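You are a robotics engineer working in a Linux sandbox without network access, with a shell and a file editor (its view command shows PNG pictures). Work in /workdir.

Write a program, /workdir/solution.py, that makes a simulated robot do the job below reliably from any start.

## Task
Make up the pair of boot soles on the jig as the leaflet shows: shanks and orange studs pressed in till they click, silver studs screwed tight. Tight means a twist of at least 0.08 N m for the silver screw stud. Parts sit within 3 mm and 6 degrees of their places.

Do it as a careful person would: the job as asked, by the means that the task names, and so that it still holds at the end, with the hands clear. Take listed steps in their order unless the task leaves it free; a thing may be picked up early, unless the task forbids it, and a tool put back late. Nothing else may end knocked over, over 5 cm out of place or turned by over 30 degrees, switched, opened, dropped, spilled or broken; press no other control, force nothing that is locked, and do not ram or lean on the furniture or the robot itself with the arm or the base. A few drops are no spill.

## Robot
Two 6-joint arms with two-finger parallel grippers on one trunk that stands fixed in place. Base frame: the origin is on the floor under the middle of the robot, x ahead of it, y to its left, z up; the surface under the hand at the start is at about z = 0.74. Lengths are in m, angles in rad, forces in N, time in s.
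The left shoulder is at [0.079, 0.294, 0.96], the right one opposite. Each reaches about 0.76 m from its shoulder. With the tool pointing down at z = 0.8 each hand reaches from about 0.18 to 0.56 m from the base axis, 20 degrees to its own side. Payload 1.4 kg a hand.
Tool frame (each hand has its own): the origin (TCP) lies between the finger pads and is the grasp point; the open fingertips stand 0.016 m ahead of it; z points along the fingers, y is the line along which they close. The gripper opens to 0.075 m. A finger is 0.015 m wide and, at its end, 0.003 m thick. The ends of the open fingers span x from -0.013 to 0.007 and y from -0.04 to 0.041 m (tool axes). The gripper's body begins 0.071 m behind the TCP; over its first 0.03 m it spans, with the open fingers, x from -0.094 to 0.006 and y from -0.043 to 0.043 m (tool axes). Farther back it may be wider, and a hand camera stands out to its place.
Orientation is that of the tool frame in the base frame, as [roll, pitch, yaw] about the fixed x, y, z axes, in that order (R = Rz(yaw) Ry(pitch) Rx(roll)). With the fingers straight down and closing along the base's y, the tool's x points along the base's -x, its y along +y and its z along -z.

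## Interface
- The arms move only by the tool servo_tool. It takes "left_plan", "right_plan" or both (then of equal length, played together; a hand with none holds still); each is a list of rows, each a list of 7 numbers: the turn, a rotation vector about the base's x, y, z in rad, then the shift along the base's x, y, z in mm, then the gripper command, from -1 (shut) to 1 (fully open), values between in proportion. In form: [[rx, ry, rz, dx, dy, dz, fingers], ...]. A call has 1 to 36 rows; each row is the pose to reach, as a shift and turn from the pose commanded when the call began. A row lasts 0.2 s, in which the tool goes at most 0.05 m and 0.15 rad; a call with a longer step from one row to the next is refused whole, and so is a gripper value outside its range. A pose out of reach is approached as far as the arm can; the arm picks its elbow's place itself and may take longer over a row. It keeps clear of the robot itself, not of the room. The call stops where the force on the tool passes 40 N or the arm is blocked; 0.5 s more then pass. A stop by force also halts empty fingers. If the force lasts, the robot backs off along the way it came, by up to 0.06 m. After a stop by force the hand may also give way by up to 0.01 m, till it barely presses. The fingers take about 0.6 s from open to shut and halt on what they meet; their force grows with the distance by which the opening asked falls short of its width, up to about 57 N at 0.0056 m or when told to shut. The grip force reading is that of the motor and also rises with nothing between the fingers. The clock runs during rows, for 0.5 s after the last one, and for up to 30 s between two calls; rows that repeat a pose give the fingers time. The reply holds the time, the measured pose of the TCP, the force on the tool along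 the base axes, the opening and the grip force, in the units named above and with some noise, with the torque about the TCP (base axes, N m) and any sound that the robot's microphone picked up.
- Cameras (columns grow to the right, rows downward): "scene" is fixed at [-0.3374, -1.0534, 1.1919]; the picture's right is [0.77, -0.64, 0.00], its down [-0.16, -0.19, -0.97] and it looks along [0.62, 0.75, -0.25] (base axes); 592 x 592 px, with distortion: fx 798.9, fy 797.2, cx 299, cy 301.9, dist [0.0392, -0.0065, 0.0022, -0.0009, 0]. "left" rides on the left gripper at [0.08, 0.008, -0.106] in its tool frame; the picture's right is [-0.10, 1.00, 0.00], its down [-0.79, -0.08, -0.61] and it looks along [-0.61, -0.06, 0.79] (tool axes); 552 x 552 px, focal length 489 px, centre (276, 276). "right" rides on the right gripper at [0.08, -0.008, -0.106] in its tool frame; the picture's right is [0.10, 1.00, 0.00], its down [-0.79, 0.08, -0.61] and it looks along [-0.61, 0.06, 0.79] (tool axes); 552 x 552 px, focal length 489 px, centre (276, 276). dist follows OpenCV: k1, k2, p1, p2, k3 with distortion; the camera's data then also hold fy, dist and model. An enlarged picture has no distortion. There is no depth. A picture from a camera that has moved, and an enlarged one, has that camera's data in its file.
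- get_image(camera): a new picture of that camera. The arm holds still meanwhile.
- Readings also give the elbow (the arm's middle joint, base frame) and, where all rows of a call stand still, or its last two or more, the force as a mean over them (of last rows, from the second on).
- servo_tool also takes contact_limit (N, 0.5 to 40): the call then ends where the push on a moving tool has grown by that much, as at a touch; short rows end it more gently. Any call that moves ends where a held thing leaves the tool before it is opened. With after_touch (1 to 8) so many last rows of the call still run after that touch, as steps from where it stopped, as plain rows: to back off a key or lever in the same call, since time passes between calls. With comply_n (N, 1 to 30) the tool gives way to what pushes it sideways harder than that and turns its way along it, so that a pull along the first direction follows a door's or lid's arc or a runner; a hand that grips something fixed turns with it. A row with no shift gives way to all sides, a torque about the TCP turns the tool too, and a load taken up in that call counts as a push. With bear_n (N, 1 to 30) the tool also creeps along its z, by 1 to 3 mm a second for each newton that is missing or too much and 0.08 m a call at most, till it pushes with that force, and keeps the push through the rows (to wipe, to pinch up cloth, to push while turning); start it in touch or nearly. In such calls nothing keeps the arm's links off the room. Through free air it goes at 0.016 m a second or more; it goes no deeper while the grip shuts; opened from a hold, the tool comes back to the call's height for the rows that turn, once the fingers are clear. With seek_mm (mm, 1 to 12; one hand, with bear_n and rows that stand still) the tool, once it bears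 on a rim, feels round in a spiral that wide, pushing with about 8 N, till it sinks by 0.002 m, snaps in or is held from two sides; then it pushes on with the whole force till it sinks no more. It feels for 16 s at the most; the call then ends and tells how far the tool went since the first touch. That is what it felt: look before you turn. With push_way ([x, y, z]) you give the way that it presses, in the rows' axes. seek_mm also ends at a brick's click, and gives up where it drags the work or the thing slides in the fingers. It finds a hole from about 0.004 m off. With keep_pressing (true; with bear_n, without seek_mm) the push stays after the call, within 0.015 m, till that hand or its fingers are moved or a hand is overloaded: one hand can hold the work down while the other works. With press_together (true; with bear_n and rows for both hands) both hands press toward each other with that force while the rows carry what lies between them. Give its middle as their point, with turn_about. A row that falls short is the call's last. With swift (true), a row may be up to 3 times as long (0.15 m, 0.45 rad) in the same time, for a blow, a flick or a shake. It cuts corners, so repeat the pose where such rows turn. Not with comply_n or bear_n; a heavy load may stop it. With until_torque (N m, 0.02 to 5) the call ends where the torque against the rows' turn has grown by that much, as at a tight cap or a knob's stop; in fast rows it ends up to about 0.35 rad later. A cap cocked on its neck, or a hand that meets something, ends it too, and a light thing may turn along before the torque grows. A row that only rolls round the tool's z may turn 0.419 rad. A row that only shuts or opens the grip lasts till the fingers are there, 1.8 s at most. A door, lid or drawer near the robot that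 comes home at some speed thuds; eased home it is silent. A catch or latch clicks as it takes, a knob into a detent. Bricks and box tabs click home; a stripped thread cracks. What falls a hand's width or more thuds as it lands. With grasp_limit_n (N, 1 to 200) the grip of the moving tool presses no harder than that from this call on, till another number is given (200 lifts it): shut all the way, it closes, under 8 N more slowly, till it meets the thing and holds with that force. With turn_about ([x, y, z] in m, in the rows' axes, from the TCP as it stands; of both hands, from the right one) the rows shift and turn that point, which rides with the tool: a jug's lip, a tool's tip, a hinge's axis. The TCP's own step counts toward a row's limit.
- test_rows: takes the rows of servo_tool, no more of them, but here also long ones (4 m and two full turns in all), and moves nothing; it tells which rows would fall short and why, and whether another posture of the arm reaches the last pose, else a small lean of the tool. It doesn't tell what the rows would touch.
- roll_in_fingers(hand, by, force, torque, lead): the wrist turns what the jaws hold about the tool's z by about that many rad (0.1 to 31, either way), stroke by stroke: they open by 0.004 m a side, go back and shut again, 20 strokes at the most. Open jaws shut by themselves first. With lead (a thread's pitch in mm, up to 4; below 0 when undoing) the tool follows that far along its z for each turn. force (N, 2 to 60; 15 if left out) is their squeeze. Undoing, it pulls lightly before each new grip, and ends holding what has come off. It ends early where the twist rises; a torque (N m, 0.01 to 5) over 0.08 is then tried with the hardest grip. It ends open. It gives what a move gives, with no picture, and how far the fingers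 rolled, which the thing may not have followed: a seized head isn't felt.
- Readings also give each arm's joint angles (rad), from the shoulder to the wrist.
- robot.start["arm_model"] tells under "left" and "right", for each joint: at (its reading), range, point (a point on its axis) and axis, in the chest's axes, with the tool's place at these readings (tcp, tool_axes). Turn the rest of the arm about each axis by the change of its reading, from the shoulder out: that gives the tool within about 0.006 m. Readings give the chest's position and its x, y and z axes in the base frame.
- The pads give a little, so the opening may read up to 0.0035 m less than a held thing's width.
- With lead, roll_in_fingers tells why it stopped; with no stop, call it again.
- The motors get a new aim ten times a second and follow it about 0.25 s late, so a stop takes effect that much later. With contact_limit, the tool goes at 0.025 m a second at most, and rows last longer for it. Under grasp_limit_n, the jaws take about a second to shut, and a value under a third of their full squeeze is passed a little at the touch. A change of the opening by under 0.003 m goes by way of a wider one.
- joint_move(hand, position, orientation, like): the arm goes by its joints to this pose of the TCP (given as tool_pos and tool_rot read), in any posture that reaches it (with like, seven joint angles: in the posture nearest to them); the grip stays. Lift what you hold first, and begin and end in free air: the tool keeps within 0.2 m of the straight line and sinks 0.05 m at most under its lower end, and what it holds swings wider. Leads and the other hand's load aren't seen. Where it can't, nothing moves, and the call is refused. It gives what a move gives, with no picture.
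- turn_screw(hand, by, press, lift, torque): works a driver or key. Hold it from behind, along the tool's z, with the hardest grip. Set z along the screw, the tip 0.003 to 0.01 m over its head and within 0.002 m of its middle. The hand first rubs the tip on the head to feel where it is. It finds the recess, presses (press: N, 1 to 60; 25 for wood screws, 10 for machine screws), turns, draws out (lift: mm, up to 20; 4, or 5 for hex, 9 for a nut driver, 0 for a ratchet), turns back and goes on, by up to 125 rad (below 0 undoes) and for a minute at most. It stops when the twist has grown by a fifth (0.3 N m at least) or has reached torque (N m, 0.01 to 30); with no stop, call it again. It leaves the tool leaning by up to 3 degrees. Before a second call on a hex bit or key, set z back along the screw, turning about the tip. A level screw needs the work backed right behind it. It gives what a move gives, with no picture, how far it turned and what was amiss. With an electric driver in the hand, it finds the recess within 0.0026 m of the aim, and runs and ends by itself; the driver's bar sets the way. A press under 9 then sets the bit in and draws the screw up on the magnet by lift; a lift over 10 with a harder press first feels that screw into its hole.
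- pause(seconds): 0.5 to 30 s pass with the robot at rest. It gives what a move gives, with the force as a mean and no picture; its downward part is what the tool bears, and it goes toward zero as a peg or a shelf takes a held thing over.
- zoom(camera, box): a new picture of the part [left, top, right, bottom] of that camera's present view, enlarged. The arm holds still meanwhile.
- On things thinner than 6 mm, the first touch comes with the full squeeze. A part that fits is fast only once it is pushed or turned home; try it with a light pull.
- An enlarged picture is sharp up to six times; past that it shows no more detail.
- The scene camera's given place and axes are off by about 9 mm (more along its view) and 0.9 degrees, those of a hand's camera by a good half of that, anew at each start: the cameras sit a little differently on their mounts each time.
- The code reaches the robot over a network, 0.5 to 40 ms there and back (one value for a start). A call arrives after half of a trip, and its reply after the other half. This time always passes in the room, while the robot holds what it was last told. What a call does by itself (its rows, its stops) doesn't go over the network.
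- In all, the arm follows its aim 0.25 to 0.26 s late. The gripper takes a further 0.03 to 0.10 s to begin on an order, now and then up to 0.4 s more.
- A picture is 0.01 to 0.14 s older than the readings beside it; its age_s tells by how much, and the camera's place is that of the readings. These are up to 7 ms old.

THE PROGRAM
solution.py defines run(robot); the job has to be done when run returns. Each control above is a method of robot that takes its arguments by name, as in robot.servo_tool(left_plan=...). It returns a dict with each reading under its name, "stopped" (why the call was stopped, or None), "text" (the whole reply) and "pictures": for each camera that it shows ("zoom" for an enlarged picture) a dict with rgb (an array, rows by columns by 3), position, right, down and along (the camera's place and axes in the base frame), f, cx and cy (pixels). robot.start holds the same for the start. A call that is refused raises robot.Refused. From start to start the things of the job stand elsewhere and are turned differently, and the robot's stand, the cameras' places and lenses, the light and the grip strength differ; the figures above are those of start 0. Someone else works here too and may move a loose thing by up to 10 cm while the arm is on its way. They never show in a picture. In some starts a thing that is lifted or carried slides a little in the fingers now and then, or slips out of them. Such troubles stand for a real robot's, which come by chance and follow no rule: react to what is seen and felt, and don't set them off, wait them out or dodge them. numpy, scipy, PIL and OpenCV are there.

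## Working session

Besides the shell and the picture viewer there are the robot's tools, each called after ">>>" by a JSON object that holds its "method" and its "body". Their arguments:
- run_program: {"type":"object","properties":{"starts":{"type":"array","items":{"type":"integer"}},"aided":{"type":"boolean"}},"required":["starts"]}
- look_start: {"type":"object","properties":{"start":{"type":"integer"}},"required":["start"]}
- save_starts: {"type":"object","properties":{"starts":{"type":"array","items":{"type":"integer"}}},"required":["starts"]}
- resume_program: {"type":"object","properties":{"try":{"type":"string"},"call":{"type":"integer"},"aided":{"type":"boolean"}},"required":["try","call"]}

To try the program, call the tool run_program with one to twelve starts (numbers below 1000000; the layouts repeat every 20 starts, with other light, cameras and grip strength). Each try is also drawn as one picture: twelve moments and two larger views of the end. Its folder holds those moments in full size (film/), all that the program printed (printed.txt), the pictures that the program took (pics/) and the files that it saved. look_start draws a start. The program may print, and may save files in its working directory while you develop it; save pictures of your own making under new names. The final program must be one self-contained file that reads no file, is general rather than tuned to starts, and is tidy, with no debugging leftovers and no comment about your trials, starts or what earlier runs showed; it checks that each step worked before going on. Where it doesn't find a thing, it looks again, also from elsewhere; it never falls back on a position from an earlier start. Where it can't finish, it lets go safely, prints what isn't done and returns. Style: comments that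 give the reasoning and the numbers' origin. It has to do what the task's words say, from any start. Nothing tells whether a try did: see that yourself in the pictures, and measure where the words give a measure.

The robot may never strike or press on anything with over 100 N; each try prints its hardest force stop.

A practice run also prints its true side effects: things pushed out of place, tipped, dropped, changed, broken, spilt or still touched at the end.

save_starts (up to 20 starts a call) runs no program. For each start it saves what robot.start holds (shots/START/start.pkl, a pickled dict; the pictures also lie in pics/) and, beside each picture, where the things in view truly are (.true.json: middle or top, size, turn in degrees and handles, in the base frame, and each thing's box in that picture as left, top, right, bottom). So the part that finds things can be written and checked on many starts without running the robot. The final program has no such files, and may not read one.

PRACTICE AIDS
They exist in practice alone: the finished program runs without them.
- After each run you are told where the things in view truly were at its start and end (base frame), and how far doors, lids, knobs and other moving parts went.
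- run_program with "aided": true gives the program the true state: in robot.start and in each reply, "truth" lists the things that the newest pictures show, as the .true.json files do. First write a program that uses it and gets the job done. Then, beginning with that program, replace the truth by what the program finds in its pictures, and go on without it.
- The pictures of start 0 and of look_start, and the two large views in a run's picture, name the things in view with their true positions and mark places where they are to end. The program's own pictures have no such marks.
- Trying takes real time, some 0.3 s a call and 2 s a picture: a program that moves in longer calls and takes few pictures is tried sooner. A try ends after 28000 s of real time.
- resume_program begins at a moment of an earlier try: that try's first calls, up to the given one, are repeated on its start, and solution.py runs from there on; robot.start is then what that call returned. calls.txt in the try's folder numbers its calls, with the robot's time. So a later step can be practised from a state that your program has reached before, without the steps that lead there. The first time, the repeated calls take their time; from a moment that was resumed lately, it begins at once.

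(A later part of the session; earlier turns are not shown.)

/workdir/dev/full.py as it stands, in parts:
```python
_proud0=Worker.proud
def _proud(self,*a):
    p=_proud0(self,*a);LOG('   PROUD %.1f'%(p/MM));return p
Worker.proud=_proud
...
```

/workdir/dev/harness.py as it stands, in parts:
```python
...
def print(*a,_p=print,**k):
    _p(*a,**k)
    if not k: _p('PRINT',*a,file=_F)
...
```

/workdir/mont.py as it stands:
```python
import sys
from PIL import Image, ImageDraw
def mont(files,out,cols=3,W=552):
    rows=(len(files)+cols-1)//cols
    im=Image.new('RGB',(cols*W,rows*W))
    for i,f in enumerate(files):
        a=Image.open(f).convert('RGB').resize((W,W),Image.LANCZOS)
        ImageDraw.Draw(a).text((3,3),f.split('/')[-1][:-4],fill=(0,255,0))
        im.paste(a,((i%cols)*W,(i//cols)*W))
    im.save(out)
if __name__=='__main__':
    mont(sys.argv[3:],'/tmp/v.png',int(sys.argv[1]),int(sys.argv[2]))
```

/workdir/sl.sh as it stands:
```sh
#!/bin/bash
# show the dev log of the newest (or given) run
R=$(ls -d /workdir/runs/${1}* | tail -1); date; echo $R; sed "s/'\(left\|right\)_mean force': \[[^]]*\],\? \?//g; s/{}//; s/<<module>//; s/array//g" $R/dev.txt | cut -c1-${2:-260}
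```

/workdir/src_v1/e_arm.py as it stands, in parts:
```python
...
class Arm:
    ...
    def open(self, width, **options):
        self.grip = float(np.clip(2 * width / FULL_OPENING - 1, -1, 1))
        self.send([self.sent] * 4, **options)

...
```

```bash
cd /workdir && sed -i 's/def _proud(self,\*a):/def _proud(self,*a,**k):/; s/p=_proud0(self,\*a)/p=_proud0(self,*a,**k)/' dev/harness.py && python3 dev/stat.py 029 | sed 's/held \[[^]]*\]//; s/ 0[0-9]:[0-9:]*//' | grep -v " sole " | cut -c1-200 | head -120; ls runs/029_start40 | grep -v "^[ov][0-9]" | head -40
```

```text
/workdir/runs/029_start40
  3 right clamp bar 53s tilt 33.3   (-5.3,-3.3,15.9 | -5.4,-3.2,16.2) (-0.7,-1.0,7.1 | -0.7,-1.0,5.5) (-0.4,-0.6,1.8 | -0.3,-0.6,0.6) (-0.2,-0.5,0.6 | -0.1,-0.6,0.6) 4
  4 right shank 42s tilt 26.1   (-1.5,-3.7,7.2) (0.4,-0.3,3.6) 2
  5 left shank 52s tilt 25.6   (-3.2,1.9,6.9) (1.0,0.3,1.7) 2
  6 left orange stud 39s tilt 41.0   (-3.0,4.5,7.1) 1
  7 left orange stud 31s tilt 37.0   (-2.7,3.8,7.2) (-0.1,-0.2,0.8) 2
  8 left orange stud 37s tilt 30.8   (-2.5,5.3,7.2) 1
  9 left orange stud 40s tilt 27.0   (-1.5,5.4,7.2) (0.2,-0.1,0.8) 2
  10 right orange stud 37s tilt 45.0   (-2.4,-5.0,6.9) (-0.8,0.0,0.9) 2
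  11 right orange stud 40s tilt 38.9   (-3.2,-3.5,6.8) (-0.7,-0.1,0.9) 2
  12 right orange stud 38s tilt 35.2   (-2.6,-5.7,6.9) 1
  13 right orange stud 52s tilt 32.1   (-3.7,-1.7,6.9) (3.2,1.0,6.4) 2
  14 right silver stud 144s tilt 13.3  strokes 13 (-2.7,-3.8,9.8) (-0.0,-0.6,6.3) 2
  15 right silver stud 166s tilt 13.0  strokes 13 (-1.9,-3.0,7.2) (0.0,-0.7,6.6) (2.5,2.6,7.2) (-0.1,-0.3,6.1) 4
  16 left silver stud 148s tilt 13.0  strokes 13 (-2.0,3.8,7.3) (-0.1,-0.2,6.0) 2
  17 left silver stud 148s tilt 12.6  strokes 13 (-2.0,3.0,9.6) (-0.1,-0.6,6.4) 2
/workdir/runs/029_start41
  3 right clamp bar 70s tilt 38.9   (-3.6,-4.3,15.5 | -3.4,-4.5,15.4) (-0.5,-0.3,8.6 | -0.5,-0.4,7.1) (0.3,0.3,0.9 | 0.4,0.3,0.1) 3 Trying again: the fingers closed to 0 mm on the clamp bar.
  4 right shank 41s tilt 25.6   (-2.4,-2.2,7.0) (0.6,0.2,1.2) 2
  5 left shank 50s tilt 25.9   (-3.3,3.6,7.2) (0.3,-0.0,1.2) 2
  6 left orange stud 29s tilt 41.5   (-1.6,4.5,7.0) 1
  7 left orange stud 34s tilt 36.9   (-3.8,3.5,6.8) (-1.2,-0.1,1.3) 2
  8 left orange stud 34s tilt 30.8   (-1.2,3.5,7.2) (-0.8,-0.0,1.1) 2
  9 left orange stud 40s tilt 24.9   (-1.9,3.8,6.7) (-0.7,-0.2,0.9) 2
  10 right orange stud 66s tilt 53.3   (-3.3,-3.3,6.1) (0.7,1.1,6.3) (3.4,1.5,6.3) (-2.6,-0.2,1.1) 4
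/workdir/runs/029_start42
  3 right clamp bar 77s tilt 42.9   (-5.3,-5.2,13.9 | -4.7,-5.6,14.4) (-0.5,-0.7,7.9 | -0.3,-0.8,6.1) (-0.0,-0.2,1.7 | 0.3,-0.4,0.5) (0.4,0.3,-0.1 | 0.4,0.3,0.2) 4 Trying again: the clamp bar lay aske
  4 right shank 49s tilt 25.6   (-1.6,-2.6,6.9) (0.2,0.1,2.5) 2
  5 left shank 49s tilt 25.4   (-2.6,3.0,6.9) (0.5,0.0,1.0) 2
  6 left orange stud 37s tilt 40.8   (-3.9,3.4,6.9) (-0.8,-0.2,1.0) 2
  7 left orange stud 35s tilt 37.3   (-3.7,3.1,6.9) 1
  8 left orange stud 32s tilt 30.8   (-2.8,4.0,6.9) (-0.5,-0.1,1.5) 2
  9 left orange stud 51s tilt 26.4   (-3.8,2.8,6.8) (4.2,0.4,6.6) (4.8,-0.9,6.5) 3
  10 right orange stud 39s tilt 44.4   (-2.5,-3.2,7.0) (-0.7,0.2,1.0) 2
  11 right orange stud 31s tilt 41.2   (-2.4,-2.9,6.8) 1
  12 right orange stud 35s tilt 35.5   (-2.8,-3.7,7.0) (0.2,-0.0,0.8) 2
  13 right orange stud 40s tilt 29.2   (-3.1,-3.8,6.5) (-0.8,-0.0,1.0) 2
  14 right silver stud 143s tilt 12.8  strokes 13 (-1.9,-3.6,7.8) (0.0,-0.5,6.3) 2
  15 right silver stud 147s tilt 12.8  strokes 13 (-2.3,-2.7,7.6) (0.1,-0.4,6.1) 2
  16 left silver stud 141s tilt 12.9  strokes 13 (-2.3,3.2,7.5) (-0.3,-0.4,6.2) 2
  17 left silver stud 148s tilt 13.0  strokes 13 (-2.5,4.1,7.3) (-0.2,-0.5,6.2) 2
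/workdir/runs/029_start43
  3 right clamp bar 72s tilt 42.6   (-5.2,-5.7,14.4 | -5.1,-5.8,14.2) (0.0,0.9,7.2 | 0.3,0.7,6.0) (0.2,1.0,1.2 | 0.3,0.9,0.4) 3 Trying again: the clamp bar lay askew.
  4 right shank 42s tilt 25.6   (-4.5,-2.5,6.9) (0.7,-0.3,0.9) 2
  5 left shank 46s tilt 26.8   (-3.1,3.7,7.5) (0.4,-0.0,1.0) 2
  6 left orange stud 33s tilt 41.0   (-2.6,2.9,7.4) (-0.4,-0.1,0.9) 2
  7 left orange stud 41s tilt 36.6   (-3.3,5.2,6.7) (-1.4,-0.1,1.2) 2
  8 left orange stud 35s tilt 31.1   (-2.2,4.5,7.1) (-0.9,-0.1,1.2) 2
  9 left orange stud 41s tilt 26.7   (-2.2,3.3,6.6) (-1.3,-0.2,1.2) 2
  10 right orange stud 38s tilt 46.9   (-1.7,-3.9,6.7) (-1.0,0.2,0.9) 2
  11 right orange stud 39s tilt 40.3   (-1.9,-2.6,6.6) (-0.4,0.0,0.9) 2
  12 right orange stud 31s tilt 36.7   (-2.5,-2.1,6.7) (-0.3,-0.2,0.8) 2
  13 right orange stud 39s tilt 30.9   (-2.9,-3.0,6.7) (-0.1,-0.1,0.6) 2
  14 right silver stud 139s tilt 13.2  strokes 13 (-2.6,-2.0,6.8) (-0.1,-0.2,6.0) 2
  15 right silver stud 145s tilt 12.8  strokes 13 (-2.8,-2.7,7.2) (0.1,-0.3,6.0) 2
  16 left silver stud 138s tilt 13.0  strokes 13 (-2.4,3.2,8.0) (-0.1,-0.5,6.2) 2
  17 left silver stud 138s tilt 13.0  strokes 13 (-3.3,4.6,7.4) (-0.2,-0.5,6.2) 2
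/workdir/runs/029_start44
  3 right clamp bar 46s tilt 38.2   (-4.9,-5.4,14.3 | -4.3,-5.9,14.1) (-0.0,0.1,9.3 | 0.2,-0.0,7.8) (0.6,0.9,0.3 | 0.5,1.0,-0.1) 3
  4 right shank 40s tilt 25.6   (-2.7,-3.0,7.5) (0.0,0.2,2.2) 2
  5 left shank 51s tilt 27.6   (-1.9,3.5,7.1) (0.5,0.1,1.1) 2
  6 left orange stud 36s tilt 43.2   (-1.7,3.3,6.9) (-1.3,-0.0,1.3) 2
  7 left orange stud 54s tilt 38.6   (-3.7,4.1,6.8) (2.9,-2.0,6.6) (3.5,1.0,6.6) (-1.0,-0.2,1.8) 4
  8 left orange stud 37s tilt 33.4   (-0.5,3.4,6.9) 1
  9 left orange stud 32s tilt 26.5   (-3.4,3.9,6.8) (-0.8,-0.2,1.2) 2
  10 right orange stud 43s tilt 43.1   (-2.9,-3.4,6.9) 1
  11 right orange stud 39s tilt 38.9   (-2.4,-3.4,6.9) (0.1,0.1,0.8) 2
  12 right orange stud 35s tilt 33.0   (-2.7,-3.4,7.0) (-0.8,-0.2,0.9) 2
  13 right orange stud 38s tilt 27.0   (-0.9,-5.1,6.9) 1
  14 right silver stud 134s tilt 13.1  strokes 13 (-3.2,-4.7,7.9) (-0.1,-0.4,6.2) 2
  15 right silver stud 134s tilt 12.8  strokes 13 (-1.8,-4.0,8.9) (0.1,-0.4,6.3) 2
  16 left silver stud 136s tilt 12.9  strokes 13 (-4.3,3.2,6.8) (-0.3,-0.3,5.8) 2
  17 left silver stud 136s tilt 12.9  strokes 13 (-2.6,4.4,7.0) (-0.1,-0.3,6.1) 2
/workdir/runs/029_start45
  3 right clamp bar 53s tilt 35.6   (-5.6,-4.2,14.4 | -5.3,-4.4,14.3) (-0.5,-0.1,9.1 | -0.3,-0.2,8.2) (0.1,0.5,0.1 | 0.1,0.6,-0.1) 3
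  4 right shank 48s tilt 25.7   (-3.1,-2.3,7.3) (0.3,-0.2,1.6) 2
  5 left shank 45s tilt 26.1   (-3.5,3.7,6.9) (0.4,-0.0,1.1) 2
  6 left orange stud 41s tilt 40.8   (-2.7,3.9,6.7) (-0.0,-0.1,0.8) 2
  7 left orange stud 41s tilt 37.1   (-2.1,5.6,6.7) (-0.9,-0.4,0.9) 2
  8 left orange stud 33s tilt 30.8   (-3.4,3.4,6.7) (-0.4,-0.4,0.7) 2
  9 left orange stud 30s tilt 24.8   (-5.0,3.0,6.6) 1
  10 right orange stud 40s tilt 40.7   (-4.2,-4.8,6.7) (-1.5,-0.2,1.2) 2
  11 right orange stud 32s tilt 36.5   (-2.2,-3.3,6.9) (-0.9,-0.2,1.0) 2
  12 right orange stud 38s tilt 30.7   (-2.9,-3.8,7.0) 1
  13 right orange stud 32s tilt 25.3   (-2.9,-4.3,7.0) 1
  14 right silver stud 144s tilt 13.4  strokes 13 (-3.9,-3.6,6.8) (0.2,-0.4,6.3) 2
  15 right silver stud 141s tilt 12.8  strokes 13 (-3.1,-3.7,7.7) (0.1,-0.4,6.2) 2
  16 left silver stud 143s tilt 13.5  strokes 13 (-3.4,2.6,7.1) (-0.0,-0.3,6.1) 2
  17 left silver stud 140s tilt 13.0  strokes 13 (-2.1,4.4,8.2) (-0.1,-0.5,6.1) 2
/workdir/runs/029_start46
  3 right clamp bar 55s tilt 40.9   (-5.0,-5.7,15.7 | -4.6,-5.9,16.2) (-1.2,-1.5,8.6 | -0.8,-1.8,7.0) (-0.8,-1.1,1.5 | -0.6,-1.3,0.8) 3
  4 right shank 45s tilt 25.8   (-3.0,-0.9,6.8) (0.1,0.3,1.3) 2
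  5 left shank 56s tilt 26.6   (-2.8,3.8,7.5) (0.0,-0.2,1.9) 2
  6 left orange stud 36s tilt 42.7   (-5.6,3.4,6.9) (-0.3,-0.4,0.9) 2
  7 left orange stud 39s tilt 39.1   (-3.2,5.0,6.7) (-0.8,-0.1,1.1) 2
  8 left orange stud 37s tilt 34.1   (-1.1,4.1,7.2) 1
  9 left orange stud 40s tilt 29.3   (-1.4,4.3,7.0) (-0.2,-0.1,1.0) 2
  10 right orange stud 43s tilt 46.7   (-2.4,-4.3,6.7) (-0.6,0.0,0.8) 2
  11 right orange stud 46s tilt 43.2   (-2.3,-4.3,6.8) 1
  12 right orange stud 38s tilt 36.9   (-3.6,-1.2,6.6) 1
  13 right orange stud 39s tilt 31.0   (-1.8,-3.8,6.8) (-0.5,-0.1,0.9) 2
  14 right silver stud 139s tilt 13.3  strokes 13 (-2.1,-4.6,9.1) (0.1,-0.3,6.2) 2
  15 right silver stud 141s tilt 12.5  strokes 13 (-2.0,-2.9,7.8) (0.3,0.0,5.7) 2
  16 left silver stud 170s tilt 13.0  strokes 13 (-4.3,3.5,6.9) (-0.1,-0.7,6.5) (3.7,3.2,6.7) (-0.1,-0.2,6.0) 4
  17 left silver stud 148s tilt 13.1  strokes 13 (-3.8,3.5,7.6) (-0.2,-0.3,6.0) 2
/workdir/runs/029_start47
  3 right clamp bar 48s tilt 39.3   (-4.8,-4.9,14.2 | -4.2,-5.3,14.2) (-0.6,-0.4,7.9 | -0.6,-0.5,6.0) (0.2,0.3,0.4 | 0.3,0.1,0.1) 3
  4 right shank 37s tilt 25.7   (-1.6,-2.5,7.4) (0.1,0.0,1.4) 2
  5 left shank 54s tilt 25.9   (-4.6,4.4,7.1) (0.2,-0.1,1.4) 2
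  6 left orange stud 40s tilt 41.7   (-2.8,3.8,6.8) 1
  7 left orange stud 40s tilt 37.3   (-1.2,3.5,6.8) 1
  8 left orange stud 39s tilt 30.6   (-1.6,3.2,6.9) (-0.5,-0.1,0.9) 2
  9 left orange stud 38s tilt 26.9   (-2.7,1.6,7.2) (-0.7,-0.0,0.9) 2
  10 right orange stud 43s tilt 47.1   (-2.8,-3.3,6.8) 1
  11 right orange stud 32s tilt 42.4   (-3.3,-3.7,6.9) (-1.1,0.2,1.2) 2
  12 right orange stud 40s tilt 36.4   (-3.1,-3.8,7.3) (-0.7,0.1,1.1) 2
  13 right orange stud 32s tilt 30.6   (-1.9,-3.0,6.9) (-0.5,-0.1,0.8) 2
  14 right silver stud 149s tilt 13.0  strokes 13 (-4.3,-3.7,7.5) (-0.1,-0.3,6.1) 2
  15 right silver stud 165s tilt 12.5  strokes 13 (-1.9,-2.2,7.9) (0.2,-0.7,6.5) (1.1,2.4,7.0) (0.1,-0.3,6.1) 4
  16 left silver stud 154s tilt 12.8  strokes 13 (-2.3,3.8,7.4) (0.0,-0.3,6.0) 2
calls.txt
ck_103.pkl
ck_128.pkl
ck_158.pkl
ck_182.pkl
ck_203.pkl
ck_228.pkl
ck_255.pkl
ck_277.pkl
ck_28.pkl
ck_304.pkl
ck_329.pkl
ck_364.pkl
ck_428.pkl
ck_49.pkl
ck_509.pkl
ck_577.pkl
ck_642.pkl
ck_74.pkl
dev.txt
film
film.png
moves.pkl
pics
printed.txt
solution.py
```

View /workdir/runs/029_start44/film.png

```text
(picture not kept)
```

```bash
cd /workdir && ./sl.sh 029_start54 330 | grep -n -B14 -A24 "left the tool" | grep -v TEXT | cut -c1-260 | head -70; cat runs/029_start44/printed.txt | tail -5
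```

```text
56-errors [0.0 1.4 0.3 3.6 1.8 -3.6 0.2 -0.2 0.7 -0.4 -1.3] mount [80.5 -9.3 -106.7] jig [497.8 9.6 750.3] [0.2 -0.2 -1.0]
57-CHECKPOINT survey 28
58-===== 1 right right sole 06:14:06
59-#29 t=66.0  right go<take<once  (4, ([-0.3, -1.4, 24.2])) -> [536.0 -35.0 833.1] F [-0.9, -0.9, 0.1] M [-0.02, -0.01, -0.04] w 0.0749 0.0   1.5s
60-#30 t=70.5  right go<take<once  (19, ([-18.0, -421.5, -35.9])) -> [515.5 -456.2 803.4] F [-2.1, -0.4, 0.0] M [0.01, 0.04, -0.04] w 0.0749 0.0   4.9s
61-#31 pic 13 right ['take', 'once'] 2.4s
62-   fit see share 1.00 n 457 x [1.2 -0.9 0.0 0.1 -0.1 -0.4 -0.0 0.3 0.6 -0.3] doubt [0.1 0.0 0.1 0.1 0.0 0.0] T [480.5 -449.2 761.5] [0.1 -0.1 -1.2]
63-#32 t=72.9  right land<take<once  (9, ([12.4, 4.2, -21.1])) -> [529.9 -451.4 783.5] F [-1.7, 0.5, -0.5] M [0.03, 0.03, 0.0] w 0.0749 0.0   2.6s
64-   LAND lead [1.3 0.7 -1.4] [-0.2 -0.1 -0.2] off [1.7 1.2 1.1] [0.5 -0.1 0.2]
65-#33 pic 14 right ['take', 'once'] 1.3s
66-   fit see share 0.97 n 444 x [0.1 -0.3 -0.3 -0.0 -0.0 0.1 -0.0 0.2 0.6 -0.2] doubt [0.1 0.0 0.1 0.1 0.0 0.0] T [480.6 -449.5 761.1] [0.1 -0.1 -1.1]
67-#34 t=75.5  right land<settle<take  (9, ([-1.1, -0.7, -2.5])) -> [528.6 -451.2 780.5] F [-0.2, 0.5, 0.0] M [-0.01, -0.01, 0.0] w 0.0749 0.1   2.4s
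68-   LAND lead [1.1 -0.1 -1.4] [-0.4 0.0 -0.3] off [0.3 1.2 -0.1] [0.3 -0.2 0.2]
69-#35 t=76.8  right jaws<take<once  (3, ([0.0, 0.0, 0.0])) -> [528.4 -451.8 780.4] F [-2.3, 0.3, 1.1] M [0.01, -0.06, 0.01] w 0.0505 54.1   4.3s
70:#36 t=80.0  right go<enter<once  (23, ([8.8, 418.2, 38.3])) -> [572.6 -236.0 838.1] F [3.7, 0.7, -0.3] M [0.06, 0.04, 0.0] w 0.0002 38.0 stopped in row 13 (right hand): the held thing left the tool; the commanded pose is now the measured one  8.7s
72:PRINT Trying again: the right arm was stopped: stopped in row 13 (right hand): the held thing left the tool; the commanded pose is now the measured one.
73-#37 t=84.1  right go<search<locate  (15, ([-128.1, -207.9, 61.0])) -> [442.4 -446.6 902.5] F [-1.0, -0.4, 0.2] M [-0.04, 0.03, 0.05] w 0.0748 0.0   3.8s
74-#38 pic 15 right ['search', 'locate'] 2.0s
75-   fit sight share 0.96 n 539 x [-5.0 -0.8 5.8 1.2 -2.4 -0.6 -0.0 0.4 0.8 -0.1] doubt [0.2 0.1 0.4 0.2 0.1 0.0] T [485.3 -400.6 765.2] [1.1 -2.5 -6.6]
76-#39 t=88.1  right go<take<once  (13, ([80.4, 35.2, -91.3])) -> [521.8 -408.3 808.8] F [-1.4, 0.4, -0.9] M [0.0, -0.01, 0.03] w 0.0748 0.1   3.6s
77-#40 pic 16 right ['take', 'once'] 1.6s
78-   fit see share 0.96 n 413 x [-0.4 1.2 -0.2 0.2 -0.2 0.0 -0.0 0.3 0.7 -0.3] doubt [0.2 0.0 0.1 0.1 0.0 0.0] T [485.1 -399.4 764.9] [1.3 -2.7 -6.5]
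79-#41 t=90.6  right land<take<once  (9, ([11.0, 6.1, -21.8])) -> [534.2 -401.9 787.8] F [-2.0, 0.3, 0.9] M [0.01, 0.01, 0.06] w 0.0748 0.0   2.5s
80-   LAND lead [2.3 -0.1 -1.5] [0.3 -0.1 -0.3] off [1.3 0.6 0.8] [-0.1 0.2 -0.0]
81-#42 pic 17 right ['take', 'once'] 2.0s
82-   fit see share 0.94 n 424 x [0.0 -0.0 -0.5 -0.0 0.0 -0.0 -0.0 0.3 0.6 -0.3] doubt [0.1 0.0 0.1 0.1 0.0 0.0] T [485.1 -399.4 764.4] [1.3 -2.6 -6.5]
83-#43 t=93.1  right land<settle<take  (9, ([-0.8, -0.2, -2.5])) -> [533.4 -403.1 786.0] F [-2.1, 0.1, 0.0] M [0.01, 0.01, 0.02] w 0.0748 0.2   2.5s
84-   LAND lead [1.9 0.3 -2.1] [0.3 -0.2 -0.2] off [0.7 -0.7 0.9] [-0.1 0.0 -0.1]
85-#44 t=94.4  right jaws<take<once  (3, ([0.0, 0.0, 0.0])) -> [534.8 -403.5 786.2] F [-0.5, -0.4, 1.1] M [-0.02, -0.02, -0.01] w 0.0507 53.5   3.6s
86-#45 t=99.3  right go<enter<once  (21, ([4.9, 368.9, 35.0])) -> [532.9 -37.2 813.8] F [-2.7, -0.9, -0.9] M [0.04, 0.04, 0.0] w 0.0507 53.6   9.8s
87-#46 pic 18 right ['see_work', 'enter'] 1.7s
88-   fit measure share 0.28 n 100 x [-0.1 0.1 -0.5 1.2 -0.7 -0.3 0.0 0.1 0.0 -0.4] doubt [0.2 0.1 0.2 0.2 0.1 0.1] T [488.6 -51.7 791.0] [0.5 0.5 -1.0]
89-   fit measure share 1.00 n 355 x [1.0 -0.3 0.0 1.7 -2.5 -1.2 -0.0 0.2 0.0 -0.3] doubt [0.1 0.0 0.1 0.1 0.0 0.0] T [489.5 -51.6 790.4] [1.0 -1.4 -1.9]
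90-   fit measure share 1.00 n 355 x [0.0 -0.0 -0.0 0.0 -0.0 -0.0 -0.0 0.2 0.0 -0.3] doubt [0.1 0.0 0.1 0.1 0.0 0.0] T [489.5 -51.6 790.4] [1.0 -1.4 -1.9]
91-   fit see_jig share 0.90 n 73 x [0.3 0.3 0.8 -0.1 -0.0 0.1 -0.0 -0.0 0.4] doubt [0.4 0.1 0.2 0.2 0.1 0.1] T [498.2 9.8 751.1] [0.1 -0.2 -0.9]
92-#47 t=102.0  right land<enter<once  (9, ([8.7, 8.9, -5.8])) -> [543.3 -29.4 809.6] F [0.1, -0.9, -1.2] M [0.05, 0.06, 0.02] w 0.0507 53.5   3.9s
93-   LAND lead [7.2 0.5 3.6] [0.9 -1.2 -0.2] off [1.1 -1.6 0.9] [0.0 -0.3 -0.3]
94-#48 pic 19 right ['see_work', 'enter'] 1.2s
95-   fit measure share 1.00 n 355 x [-0.0 -0.0 0.0 -0.0 0.0 0.0 -0.0 0.3 0.0 -0.3] doubt [0.1 0.0 0.1 0.1 0.0 0.0] T [499.7 -44.6 786.7] [0.2 -0.5 -1.2]
96-   fit see_jig share 0.97 n 72 x [0.2 0.3 0.6 -0.1 -0.0 0.1 -0.0 0.0 0.4] doubt [0.4 0.2 0.2 0.1 0.1 0.1] T [498.0 9.9 750.9] [0.1 -0.2 -0.9]
```

```bash
cd /workdir && for s in 40 42 43 44 45 46 47 54; do echo == $s; ./sl.sh 029_start$s 400 | awk '/^===== 1[4-7]/{printf "\n%s: ", $2} /tighten</{match($0,/M \[[^]]*\]/); split(substr($0,RSTART+3,RLENGTH-4),m,","); printf "%s", m[3]} /until_torque/{ if ($0 ~ /stopped/) {match($0,/stopped in row [0-9]+/); match($0,/M \[[^]]*\]/); split(substr($0,RSTART+3,RLENGTH-4),m,","); match($0,/stopped in row [0-9]+/); printf " [S r%s%s]", substr($0,RSTART+15,RLENGTH-15), m[3]} else printf "."}'; echo; done; grep -h "heard" runs/029*/dev.txt | grep -o "'heard': '[^']*'" | sort | uniq -c
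```

```text
== 40

14: ............ [S r3 0.02] 0.09 0.23 0.3 0.19
15: ............ [S r3 0.04] 0.14 0.27 0.15
16: ............ [S r3 0.05] 0.13 0.22 0.33 0.1
17: ............ [S r3 -0.02] 0.18 0.28 0.19
== 42

14: ............ [S r3 0.05] 0.16 0.25 0.24 0.24 0.38 0.15
15: ............ [S r3 0.03] 0.18 0.25 0.32 0.24
16: ............ [S r3 0.07] 0.18 0.28 0.16
17: ............ [S r3 0.02] 0.09 0.21 0.25 0.24 0.24 0.26 0.1
== 43

14: ............ [S r3 0.04] 0.09 0.17 0.25 0.36 0.11
15: ............ [S r3 0.08] 0.1 0.24 0.23 0.25 0.23 0.25 0.23 0.27 0.13
16: ............ [S r4 -0.06] 0.14 0.15 0.24 0.29 0.08
17: ............ [S r3 0.0] 0.16 0.14 0.26 0.06
== 44

14: ............ [S r3 0.03] 0.21 0.17 0.28 0.18
15: ............ [S r3 -0.03] 0.15 0.2 0.25 0.23 0.33 0.16
16: ............ [S r3 0.07] 0.18 0.27 0.2
17: ............ [S r3 0.0] 0.2 0.24 0.28 0.16
== 45

14: ............ [S r3 -0.01] 0.17 0.26 0.12
15: ............ [S r3 0.05] 0.15 0.29 0.16
16: ............ [S r3 0.04] 0.25 0.3 0.19
17: ............ [S r3 -0.01] 0.18 0.24 0.31 0.17
== 46

14: ............ [S r3 -0.01] 0.18 0.26 0.17
15: ............ [S r3 0.07] 0.19 0.22 0.37 0.14
16: ............ [S r3 -0.02] 0.09 0.19 0.3 0.11
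17: ............ [S r3 -0.02] 0.15 0.25 0.25 0.29 0.2
== 47

14: ............ [S r3 0.04] 0.13 0.23 0.33 0.12
15: ............ [S r3 0.05] 0.18 0.26 0.12
16: ............ [S r2 0.05] 0.09 0.24 0.27 0.1
17: ............ [S r3 0.06] 0.16 0.28 0.15
== 54

14: ............ [S r3 0.02] 0.15 0.31 0.13
15: ............ [S r3 0.05] 0.17 0.23 0.3 0.16
16: ............ [S r3 0.03] 0.18 0.2 0.37 0.22
17: ............ [S r3 0.05] 0.14 0.25 0.32 0.14
     93 'heard': 'snap'
```

```bash
cd /workdir && cat > dev/ev.py <<'EOF'
import re,sys,glob
import numpy as np
for run in sys.argv[1:]:
  for d in sorted(glob.glob(f'/workdir/runs/{run}*')):
    print(d[14:]);cur='survey';pic=0;ms=[]
    def flush():
        global ms
        if len(ms)>1 or (ms and (ms[0][0]<0.6 or np.hypot(ms[0][2][1],ms[0][2][2])>1.5)): print('   ',cur,'pic',pic,' | '.join('%.2f/%d %s'%(a,b,x[:6]) for a,b,x in ms[::2]))
        ms=[]
    for l in open(d+'/dev.txt'):
        m=re.match(r'   fit measure share ([\d.]+) n (\d+) x \[([^]]*)\]',l)
        if m: ms.append((float(m[1]),int(m[2]),[float(x) for x in m[3].split()]));continue
        flush()
        m=re.match(r'#\d+ pic (\d+)',l)
        if m: pic=int(m[1])
        if l.startswith('====='): cur=l[6:-9].strip()
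        if l.startswith('PRINT'): print('   ',cur,'pic',pic,l.strip()[:140])
        if l.startswith('#') and 'stopped in' in l and 'until_torque' not in l: print('   ',cur,l.split()[0],l.split()[3],l[l.index('stopped in'):][:70])
        if l.startswith('#') and 'heard' in l and "'snap'" not in l: print('   ',cur,l.split()[0],l[l.index('heard'):][:30].strip())
        if l.startswith('#') and 'push_on_top' in l and ' go<' in l: print('   ',cur,'push on top')
        m=re.match(r'   fit (see_jig|see) share ([\d.]+) n (\d+) x \[([^]]*)\]',l)
        if m and (float(m[2])<0.6 or int(m[3])<36 or np.abs(np.array(m[4].split(),float)[:3]).max()>4.5): print('   ',cur,'pic',pic,l.strip()[:80])
EOF
python3 dev/ev.py 029 | cut -c1-220
```

```text
029_start40
    3 right clamp bar pic 35 0.61/138 [1.7, -0.0, 0.8, 0.8, -0.7, 0.1] | 0.90/205 [0.1, -0.0, -0.0, 0.0, -0.0, -0.0]
    13 right orange stud pic 121 0.47/20 [0.2, -0.2, 0.8, -0.0, 0.0, 0.0] | 0.68/30 [-0.2, -0.0, 0.1, -0.2, 0.2, -0.1]
029_start41
    3 right clamp bar pic 32 PRINT Trying again: the fingers closed to 0 mm on the clamp bar.
    3 right clamp bar pic 37 0.68/153 [1.5, -0.1, 0.5, -0.3, -0.2, 0.4] | 0.83/187 [0.0, -0.0, 0.0, 0.0, -0.0, -0.0] | 0.84/189 [0.1, 0.0, -0.0, -0.0, -0.0, -0.0] | 0.84/188 [0.1, 0.0, -0.0, -0.1, -0.0, 0.0]
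    10 right orange stud pic 97 0.56/29 [0.1, 0.2, 0.7, 0.0, 0.0, 0.0] | 0.98/54 [0.6, 0.0, -0.1, 0.2, 0.5, -0.2]
    10 right orange stud #295 press<push<push_held stopped in row 4 (right hand): the arm was blocked; the commanded pose
029_start42
    3 right clamp bar pic 32 PRINT Trying again: the clamp bar lay askew.
    3 right clamp bar pic 37 0.47/103 [0.2, -0.2, 0.7, 0.1, -0.8, 0.4] | 0.88/179 [0.1, 0.0, -0.0, 0.0, -0.0, -0.0]
    13 right orange stud pic 131 fit see_jig share 0.51 n 47 x [0.0 -0.2 0.0 -0.0 0.0 -0.1 -0.0 0.0 0.3 -0.1] dou
029_start43
    3 right clamp bar pic 32 PRINT Trying again: the clamp bar lay askew.
    3 right clamp bar pic 37 0.43/83 [0.2, 0.0, 0.3, 0.7, -1.0, -0.1] | 0.88/157 [0.3, 0.0, -0.1, -0.0, -0.0, -0.0]
    6 left orange stud pic 64 0.58/28 [0.3, -0.0, -0.2, -0.1, 0.0, 0.0] | 0.74/31 [0.9, -0.0, -0.4, -0.1, 1.0, -0.0] | 0.90/38 [1.3, -0.0, -0.2, 0.2, 1.0, -0.0] | 0.90/38 [1.4, 0.0, -0.2, 0.2, 1.0, -0.1]
    9 left orange stud pic 91 0.54/21 [-0.1, 0.1, 0.3, -0.0, 0.0, 0.0] | 0.62/26 [-0.1, -0.0, -0.0, -0.2, 0.7, 0.0] | 0.64/27 [-0.1, -0.0, -0.0, 0.0, 0.8, -0.1] | 0.62/26 [-0.1, -0.0, -0.0, -0.1, 0.7, 0.0]
    9 left orange stud pic 93 0.59/23 [-0.2, -0.1, 0.0, 0.0, 0.0, 0.0] | 0.62/26 [-0.1, 0.0, 0.1, -0.2, 0.6, 0.0] | 0.64/27 [-0.1, 0.0, 0.1, -0.1, 0.5, 0.0] | 0.64/27 [-0.2, 0.0, 0.1, -0.4, 0.7, 0.1]
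    9 left orange stud pic 94 0.54/21 [-0.1, -0.0, 0.1, -0.0, 0.0, 0.0] | 0.64/27 [-0.1, -0.0, 0.1, -0.1, 0.2, 0.2] | 0.67/28 [0.1, 0.0, -0.1, -0.1, 0.5, 0.2] | 0.64/27 [-0.0, -0.0, 0.0, -0.1, 0.4, 0.2]
029_start44
    3 right clamp bar pic 33 0.48/106 [0.6, -0.2, 0.5, -0.4, -0.0, -0.4] | 0.48/107 [0.0, 0.0, -0.0, -0.1, -0.0, -0.0] | 0.48/107 [-0.5, -0.0, 0.0, -0.1, -0.1, -0.0] | 0.86/170 [0.3, -0.0, -0.1, -0.0, -0.0, -0.0]
029_start45
    3 right clamp bar pic 34 0.49/109 [0.4, -0.3, 1.5, -0.7, -0.3, 0.1] | 0.52/114 [0.6, 0.0, -0.1, 0.2, 0.1, 0.0] | 0.88/187 [0.1, 0.0, -0.0, -0.0, -0.0, -0.0]
    6 left orange stud pic 63 0.57/28 [0.3, 0.0, -0.1, -0.1, 0.0, 0.0] | 0.66/29 [0.4, -0.1, -0.2, 0.0, 0.4, 0.3] | 0.56/25 [0.6, -0.0, -0.1, -0.8, 1.3, 0.1] | 0.58/26 [0.4, -0.0, -0.1, -0.1, 1.5, 0.2]
029_start46
    3 right clamp bar pic 35 0.74/162 [3.3, 0.1, -0.4, 0.2, -0.1, 0.9] | 0.87/192 [0.1, 0.0, -0.1, 0.0, -0.0, -0.0] | 0.87/193 [0.1, -0.0, -0.0, 0.0, -0.0, -0.0] | 0.87/193 [0.1, 0.0, -0.1, 0.0, -0.0, -0.0]
    3 right clamp bar pic 36 0.74/166 [3.2, 0.0, -1.2, -0.1, -0.4, -0.1] | 0.88/196 [0.1, -0.0, -0.0, 0.0, -0.0, -0.0] | 0.88/195 [0.1, -0.0, -0.1, -0.0, -0.0, -0.0] | 0.88/195 [0.1, -0.0, -0.0, -0.0, -0.0, -0.0]
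    4 right shank pic 45 0.96/66 [1.3, -0.3, 1.6, 1.2, -0.1, -0.1]
    13 right orange stud pic 134 fit see_jig share 0.55 n 50 x [0.1 -0.3 0.1 0.0 0.0 -0.1 -0.0 0.2 0.2 -0.1] doub
029_start47
    3 right clamp bar pic 33 0.47/107 [0.9, -0.0, 0.5, 0.5, -1.1, 0.5] | 0.52/118 [0.0, 0.0, -0.0, 0.2, 0.0, 0.0] | 0.89/185 [-0.6, -0.2, 1.3, -0.2, -0.8, -0.2]
    13 right orange stud pic 120 fit see_jig share 0.57 n 69 x [-0.2 0.2 0.0 -0.1 -0.0 -0.1 0.0 -0.1 0.2 -0.1] do
    13 right orange stud pic 122 fit see_jig share 0.53 n 52 x [-0.3 -0.4 -0.0 0.0 -0.0 -0.1 -0.0 0.0 0.3 -0.1] d
029_start48
    3 right clamp bar pic 32 fit see share 0.50 n 125 x [-0.4 -1.5 -0.3 0.0 0.1 -0.0 0.2 0.2] doubt [0.2 0.5 
    3 right clamp bar pic 32 PRINT Trying again: the clamp bar lay askew.
    3 right clamp bar pic 36 fit see share 0.56 n 150 x [-1.4 -1.6 -0.3 0.1 0.2 0.2 -0.6 -0.2] doubt [0.4 0.3
    3 right clamp bar pic 37 0.32/71 [0.3, -0.1, 0.2, 0.4, -0.8, 0.0] | 0.79/157 [0.1, 0.0, -0.0, 0.0, -0.0, 0.0]
    3 right clamp bar pic 42 0.70/144 [1.1, 0.0, -0.2, -0.1, -0.0, -0.0] | 0.70/143 [0.0, -0.0, -0.0, 0.0, -0.0, -0.0] | 0.70/143 [0.0, 0.0, -0.0, -0.0, -0.0, -0.0] | 0.70/143 [0.0, 0.0, -0.0, 0.0, -0.0, -0.0]
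    7 left orange stud pic 70 0.55/26 [-0.1, -0.1, -0.1, -0.1, 0.0, 0.0] | 0.68/32 [-0.1, -0.0, -0.0, -0.2, 0.9, -0.0] | 0.67/29 [0.4, -0.0, -0.2, -0.0, 1.8, -0.1] | 0.64/28 [-0.9, 0.1, 0.5, -1.3, 1.0, 0.3]
    11 right orange stud pic 105 0.57/31 [0.1, -0.4, 0.1, -0.1, 0.0, -0.0] | 0.95/55 [0.5, 0.1, -0.1, -0.3, 0.5, -0.2]
    11 right orange stud pic 121 fit see_jig share 0.59 n 91 x [-0.4 0.1 -0.1 -0.0 0.1 -0.2 -0.0 -0.1 0.0 -0.3] d
029_start54
    1 right right sole #36 go<enter<once stopped in row 13 (right hand): the held thing left the tool; the comm
    1 right right sole pic 14 PRINT Trying again: the right arm was stopped: stopped in row 13 (right hand): the held thing left the tool; the commanded pose is now the m
    1 right right sole pic 18 0.28/100 [-0.1, 0.1, -0.5, 1.2, -0.7, -0.3] | 1.00/355 [0.0, -0.0, -0.0, 0.0, -0.0, -0.0]
    2 left left sole pic 29 0.20/77 [0.0, 0.3, 0.7, -0.1, 0.6, 0.4] | 0.92/349 [-0.0, -0.0, 0.0, -0.0, 0.0, -0.0]
    3 right clamp bar pic 36 fit see share 0.89 n 242 x [-0.3 5.1 -0.2 0.1 0.1 0.0 -0.2 -0.0] doubt [0.2 0.3 
    3 right clamp bar pic 38 0.38/80 [0.3, 0.0, 0.2, -0.0, -0.3, 0.3] | 0.51/109 [-0.0, -0.0, -0.0, -0.1, -0.0, -0.0] | 0.91/172 [0.2, 0.0, -0.1, -0.1, -0.0, -0.0]
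    4 right shank pic 49 0.99/66 [1.2, 0.0, 2.0, -2.1, 0.9, 0.1]
    6 left orange stud pic 70 0.56/29 [0.4, 0.1, -0.2, -0.1, -0.0, 0.0] | 0.72/33 [1.4, -0.0, -0.4, 0.2, -0.3, 0.1] | 0.53/24 [0.7, 0.0, -0.2, 0.3, 0.6, 0.0] | 0.53/24 [0.8, -0.0, -0.2, -0.3, 0.4, 0.1]
    9 left orange stud pic 105 0.55/23 [-0.3, -0.1, 0.0, 0.0, 0.0, -0.0] | 0.55/23 [-0.1, 0.0, 0.1, -0.2, 1.0, 0.1] | 0.52/22 [-0.1, 0.0, 0.1, -0.3, 1.0, 0.1] | 0.55/23 [-0.2, 0.0, 0.2, -0.4, 1.2, 0.1]
    13 right orange stud pic 134 fit see_jig share 0.56 n 53 x [0.5 0.6 -0.7 -0.1 0.2 0.1 0.0 -0.1 0.1 -0.1] doub
```

```bash
cd /workdir && python3 mont.py 3 620 runs/029_start48/o031.jpg runs/029_start48/o032.jpg runs/029_start48/o036.jpg runs/029_start41/o031.jpg runs/029_start41/o032.jpg runs/029_start48/o037.jpg; ./sl.sh 029_start41 260 | awk '/===== 3/,/===== 4/' | head -52 | cut -c1-200
```

```text
===== 3 right clamp bar 06:17:24
#71 t=141.2  left go<park<use  (22, ([-238.0, 285.8, 164.0])) -> [305.7 355.2 941.1] F [1.2, 0.0, 0.9] M [0.02, 0.03, -0.01] w 0.0636 0.0   4.7s
#72 t=144.2  right go<search<locate  (12, ([139.1, 53.3, -40.2])) -> [430.7 -311.1 902.4] F [-0.9, 0.6, 1.5] M [-0.03, 0.01, 0.05] w 0.0748 0.1   2.1s
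#73 pic 29 right ['search', 'locate'] 1.5s
   fit find share 1.00 n 207 x [0.2 -0.4 -0.1 -0.0 0.0 0.3 -0.8 0.5] doubt [0.2 0.5 0.4 0.1 0.1 0.2] T [648.9 -311.4 752.4] [-0.0 -0.0 90.3]
   fit find share 1.00 n 72 x [-0.0 -0.7 -0.1 -0.0 0.0 0.3 -0.6 0.0 0.0] doubt [0.2 0.5 0.5 0.1 0.1 0.6] T [588.8 -301.5 752.4] [-0.0 0.0 90.3]
   fit find share 1.00 n 37 x [1.5 -0.2 0.0 0.0 -0.0 -0.5 -0.1 0.0] doubt [0.3 0.2 0.5 0.1 0.1 4.9] T [493.5 -327.2 752.5] [0.0 -0.0 -0.5]
   fit find share 1.00 n 36 x [1.4 0.3 0.0 0.0 0.0 0.1 -0.0 0.0] doubt [0.3 0.2 0.5 0.1 0.1 4.8] T [493.2 -277.1 752.5] [0.0 0.0 0.1]
   fit find share 1.00 n 34 x [1.7 -0.2 0.0 -0.0 -0.0 0.1 -0.2 0.0] doubt [0.4 0.2 0.5 0.1 0.1 4.8] T [538.5 -326.9 752.5] [-0.0 -0.0 0.1]
   fit find share 1.00 n 34 x [1.6 0.3 0.0 0.0 -0.0 0.0 -0.0 0.0] doubt [0.4 0.2 0.5 0.1 0.1 4.9] T [538.2 -276.9 752.5] [0.0 -0.0 0.0]
   fit find share 0.84 n 103 x [-0.1 0.4 0.0 0.0 0.0 -5.4 -0.1 0.1 0.1 0.1] doubt [0.2 0.1 0.5 0.1 0.1 1.5] T [448.1 -327.2 752.5] [0.0 0.0 0.6]
   fit find share 0.85 n 105 x [0.5 0.4 0.1 0.0 0.0 0.8 -0.1 0.3 -0.1 0.2] doubt [0.2 0.1 0.5 0.1 0.1 1.6] T [447.9 -277.1 752.6] [0.0 0.0 0.8]
   fit find share 0.39 n 27 x [2.5 3.2 0.1 -0.0 0.0 2.6 0.0 -0.0 -0.0 -0.0] doubt [0.7 0.3 0.5 0.1 0.1 3.7] T [582.7 -98.9 752.6] [-0.0 -0.0 26.6]
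#74 t=151.7  right go<take<once  (18, ([200.7, -8.0, -107.0])) -> [630.9 -318.2 794.8] F [-1.7, -1.1, 0.5] M [0.01, -0.02, 0.03] w 0.0579 0.0   5.9s
#75 pic 30 right ['take', 'once'] 1.2s
   fit see share 0.93 n 246 x [-0.9 2.1 -0.3 0.0 -0.3 -0.3 -0.7 0.3] doubt [0.3 0.3 0.3 0.3 0.1 0.2] T [651.0 -310.5 752.2] [-0.2 -0.3 -90.0]
#76 t=154.2  right land<take<once  (9, ([10.0, 8.1, -22.1])) -> [642.0 -310.1 773.4] F [-1.6, -0.2, 0.5] M [0.06, 0.01, 0.02] w 0.0579 0.1   1.8s
   LAND lead [0.6 0.7 -2.1] [-0.4 -0.2 -0.1] off [1.1 0.0 0.8] [-0.2 -0.4 0.0]
#77 pic 31 right ['take', 'once'] 1.8s
   fit see share 0.91 n 229 x [0.7 0.3 -0.4 0.0 0.0 -0.0 -0.3 0.5] doubt [0.2 0.3 0.2 0.3 0.1 0.2] T [651.3 -311.2 751.9] [-0.2 -0.3 -90.0]
#78 t=155.5  right press<take<once  (3, ([-5.4, 1.7, -10.6])) -> [640.4 -309.0 768.8] F [-1.6, 0.5, 0.8] M [0.08, 0.01, 0.02] w 0.0579 0.0   3.1s
   PRESS (2,)  moved [-1.6 1.1 -4.7] [0.2 0.5 0.0]
#79 pic 32 right ['take', 'once'] 1.4s
   fit see share 0.90 n 223 x [-0.7 -0.6 -0.2 -0.0 0.1 0.1 -0.7 0.2] doubt [0.2 0.2 0.1 0.3 0.1 0.2] T [650.7 -310.6 752.0] [-0.1 -0.2 -89.8]
#80 t=158.2  right land<settle<take  (10, ([4.5, -1.8, 8.3])) -> [641.6 -310.2 771.4] F [-2.5, -1.3, 0.7] M [0.02, 0.04, 0.0] w 0.0579 0.1   4.6s
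   LAND lead [0.1 0.7 -2.4] [-0.2 0.0 -0.2] off [0.9 -0.0 0.6] [-0.3 -0.5 0.2]
#81 t=160.2  right jaws<take<once  (3, ([0.0, 0.0, 0.0])) -> [645.8 -311.2 778.6] F [-2.5, -0.1, 1.4] M [-0.03, -0.01, 0.0] w 0.0001 43.0   4.4s
#82 t=161.7  right jaws<take<once  (3, ([0.0, 0.0, 0.0])) -> [644.5 -310.8 775.8] F [-1.1, 0.0, 1.0] M [-0.03, -0.01, -0.02] w 0.0583 0.0   1.9s
PRINT Trying again: the fingers closed to 0 mm on the clamp bar.
#83 t=163.4  right go<search<locate  (5, ([3.2, -1.4, 29.0])) -> [643.0 -312.8 793.7] F [9.9, 1.8, -1.5] M [-0.11, 0.0, -0.05] w 0.0583 0.0   1.5s
#84 t=167.7  right go<search<locate  (18, ([-213.1, 1.3, 102.4])) -> [431.9 -311.7 903.4] F [0.2, 0.3, 1.1] M [-0.04, 0.03, 0.06] w 0.0751 0.1   4.4s
#85 pic 33 right ['search', 'locate'] 1.0s
   fit find share 0.99 n 196 x [-3.0 -0.3 -0.1 -0.0 -0.0 -1.8 -0.7 0.4] doubt [0.3 0.5 0.4 0.1 0.1 0.2] T [654.3 -312.3 752.4] [0.0 -0.0 118.2]
   fit find share 1.00 n 72 x [-0.1 -0.7 -0.1 -0.0 0.0 0.3 -0.6 0.0 0.0] doubt [0.2 0.5 0.5 0.1 0.1 0.6] T [588.6 -301.4 752.4] [-0.0 0.0 90.3]
   fit find share 1.00 n 37 x [1.5 -0.2 0.0 0.0 -0.0 -0.5 -0.1 0.0] doubt [0.3 0.2 0.5 0.1 0.1 4.9] T [493.4 -327.0 752.5] [0.0 -0.0 -0.5]
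   fit find share 1.00 n 36 x [1.4 0.3 0.0 0.0 -0.0 0.2 -0.0 0.0] doubt [0.3 0.2 0.5 0.1 0.1 4.8] T [493.2 -276.9 752.5] [0.0 -0.0 0.2]
   fit find share 1.00 n 34 x [1.7 -0.1 0.0 -0.0 -0.0 0.1 -0.2 0.0] doubt [0.4 0.2 0.5 0.1 0.1 4.8] T [538.4 -326.8 752.5] [-0.0 -0.0 0.1]
   fit find share 1.00 n 34 x [1.7 0.2 0.0 -0.0 -0.0 0.1 -0.0 0.0] doubt [0.4 0.2 0.5 0.1 0.1 4.9] T [538.2 -276.8 752.5] [-0.0 -0.0 0.1]
   fit find share 0.83 n 104 x [0.2 0.5 0.0 0.0 0.0 -4.3 -0.1 0.1 0.1 0.1] doubt [0.2 0.1 0.5 0.1 0.1 1.6] T [448.0 -327.0 752.5] [0.0 0.0 1.7]
   fit find share 0.81 n 100 x [0.3 0.4 0.1 0.0 0.0 0.4 -0.1 0.3 -0.1 0.2] doubt [0.2 0.1 0.5 0.1 0.1 1.7] T [447.9 -277.0 752.6] [0.0 0.0 0.4]
   fit find share 0.44 n 26 x [0.7 5.2 0.1 0.0 -0.0 -0.2 -0.1 -0.0 0.0 0.1] doubt [0.8 0.4 0.5 0.1 0.1 4.1] T [583.6 -97.4 752.6] [0.0 -0.0 11.8]
#86 t=173.4  right go<take<once  (18, ([206.0, -8.9, -107.2])) -> [635.9 -319.3 794.8] F [-2.4, -0.2, 0.3] M [0.03, 0.01, 0.02] w 0.04 0.1   4.3s
#87 pic 34 right ['take', 'once'] 1.5s
   fit see share 0.93 n 229 x [0.2 2.0 -0.5 0.1 -0.4 -0.2 -0.4 0.0] doubt [0.4 0.2 0.3 0.3 0.1 0.1] T [656.1 -311.6 752.0] [-0.2 -0.4 -62.0]
#88 t=176.0  right land<take<once  (9, ([10.1, 8.2, -22.6])) -> [648.6 -311.1 773.6] F [-0.1, -0.2, 0.0] M [0.02, 0.05, 0.05] w 0.04 0.1   1.8s
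   LAND lead [0.0 0.8 -2.7] [-0.2 -0.1 -0.3] off [2.6 0.1 1.5] [0.1 -0.7 0.0]
#89 pic 35 right ['take', 'once'] 1.2s
   fit see share 0.72 n 216 x [1.4 0.3 -0.1 -0.0 -0.1 -0.0 0.2 0.2] doubt [0.3 0.1 0.2 0.2 0.1 0.1] T [657.1 -312.6 751.9] [-0.2 -0.5 -62.1]
#90 t=177.3  right press<take<once  (3, ([-6.1, 1.6, -11.2])) -> [646.5 -311.3 768.5] F [-0.7, -0.9, 1.4] M [0.0, 0.04, 0.01] w 0.04 0.2   2.5s
   PRESS (2,)  moved [-2.1 -0.2 -5.2] [0.1 0.6 -0.1]
#91 pic 36 right ['take', 'once'] 1.1s
   fit see share 0.66 n 199 x [-0.5 -0.4 -0.3 0.0 0.2 0.0 -0.0 0.2] doubt [0.3 0.1 0.1 0.2 0.1 0.1] T [656.5 -312.3 751.8] [-0.1 -0.3 -62.1]
```

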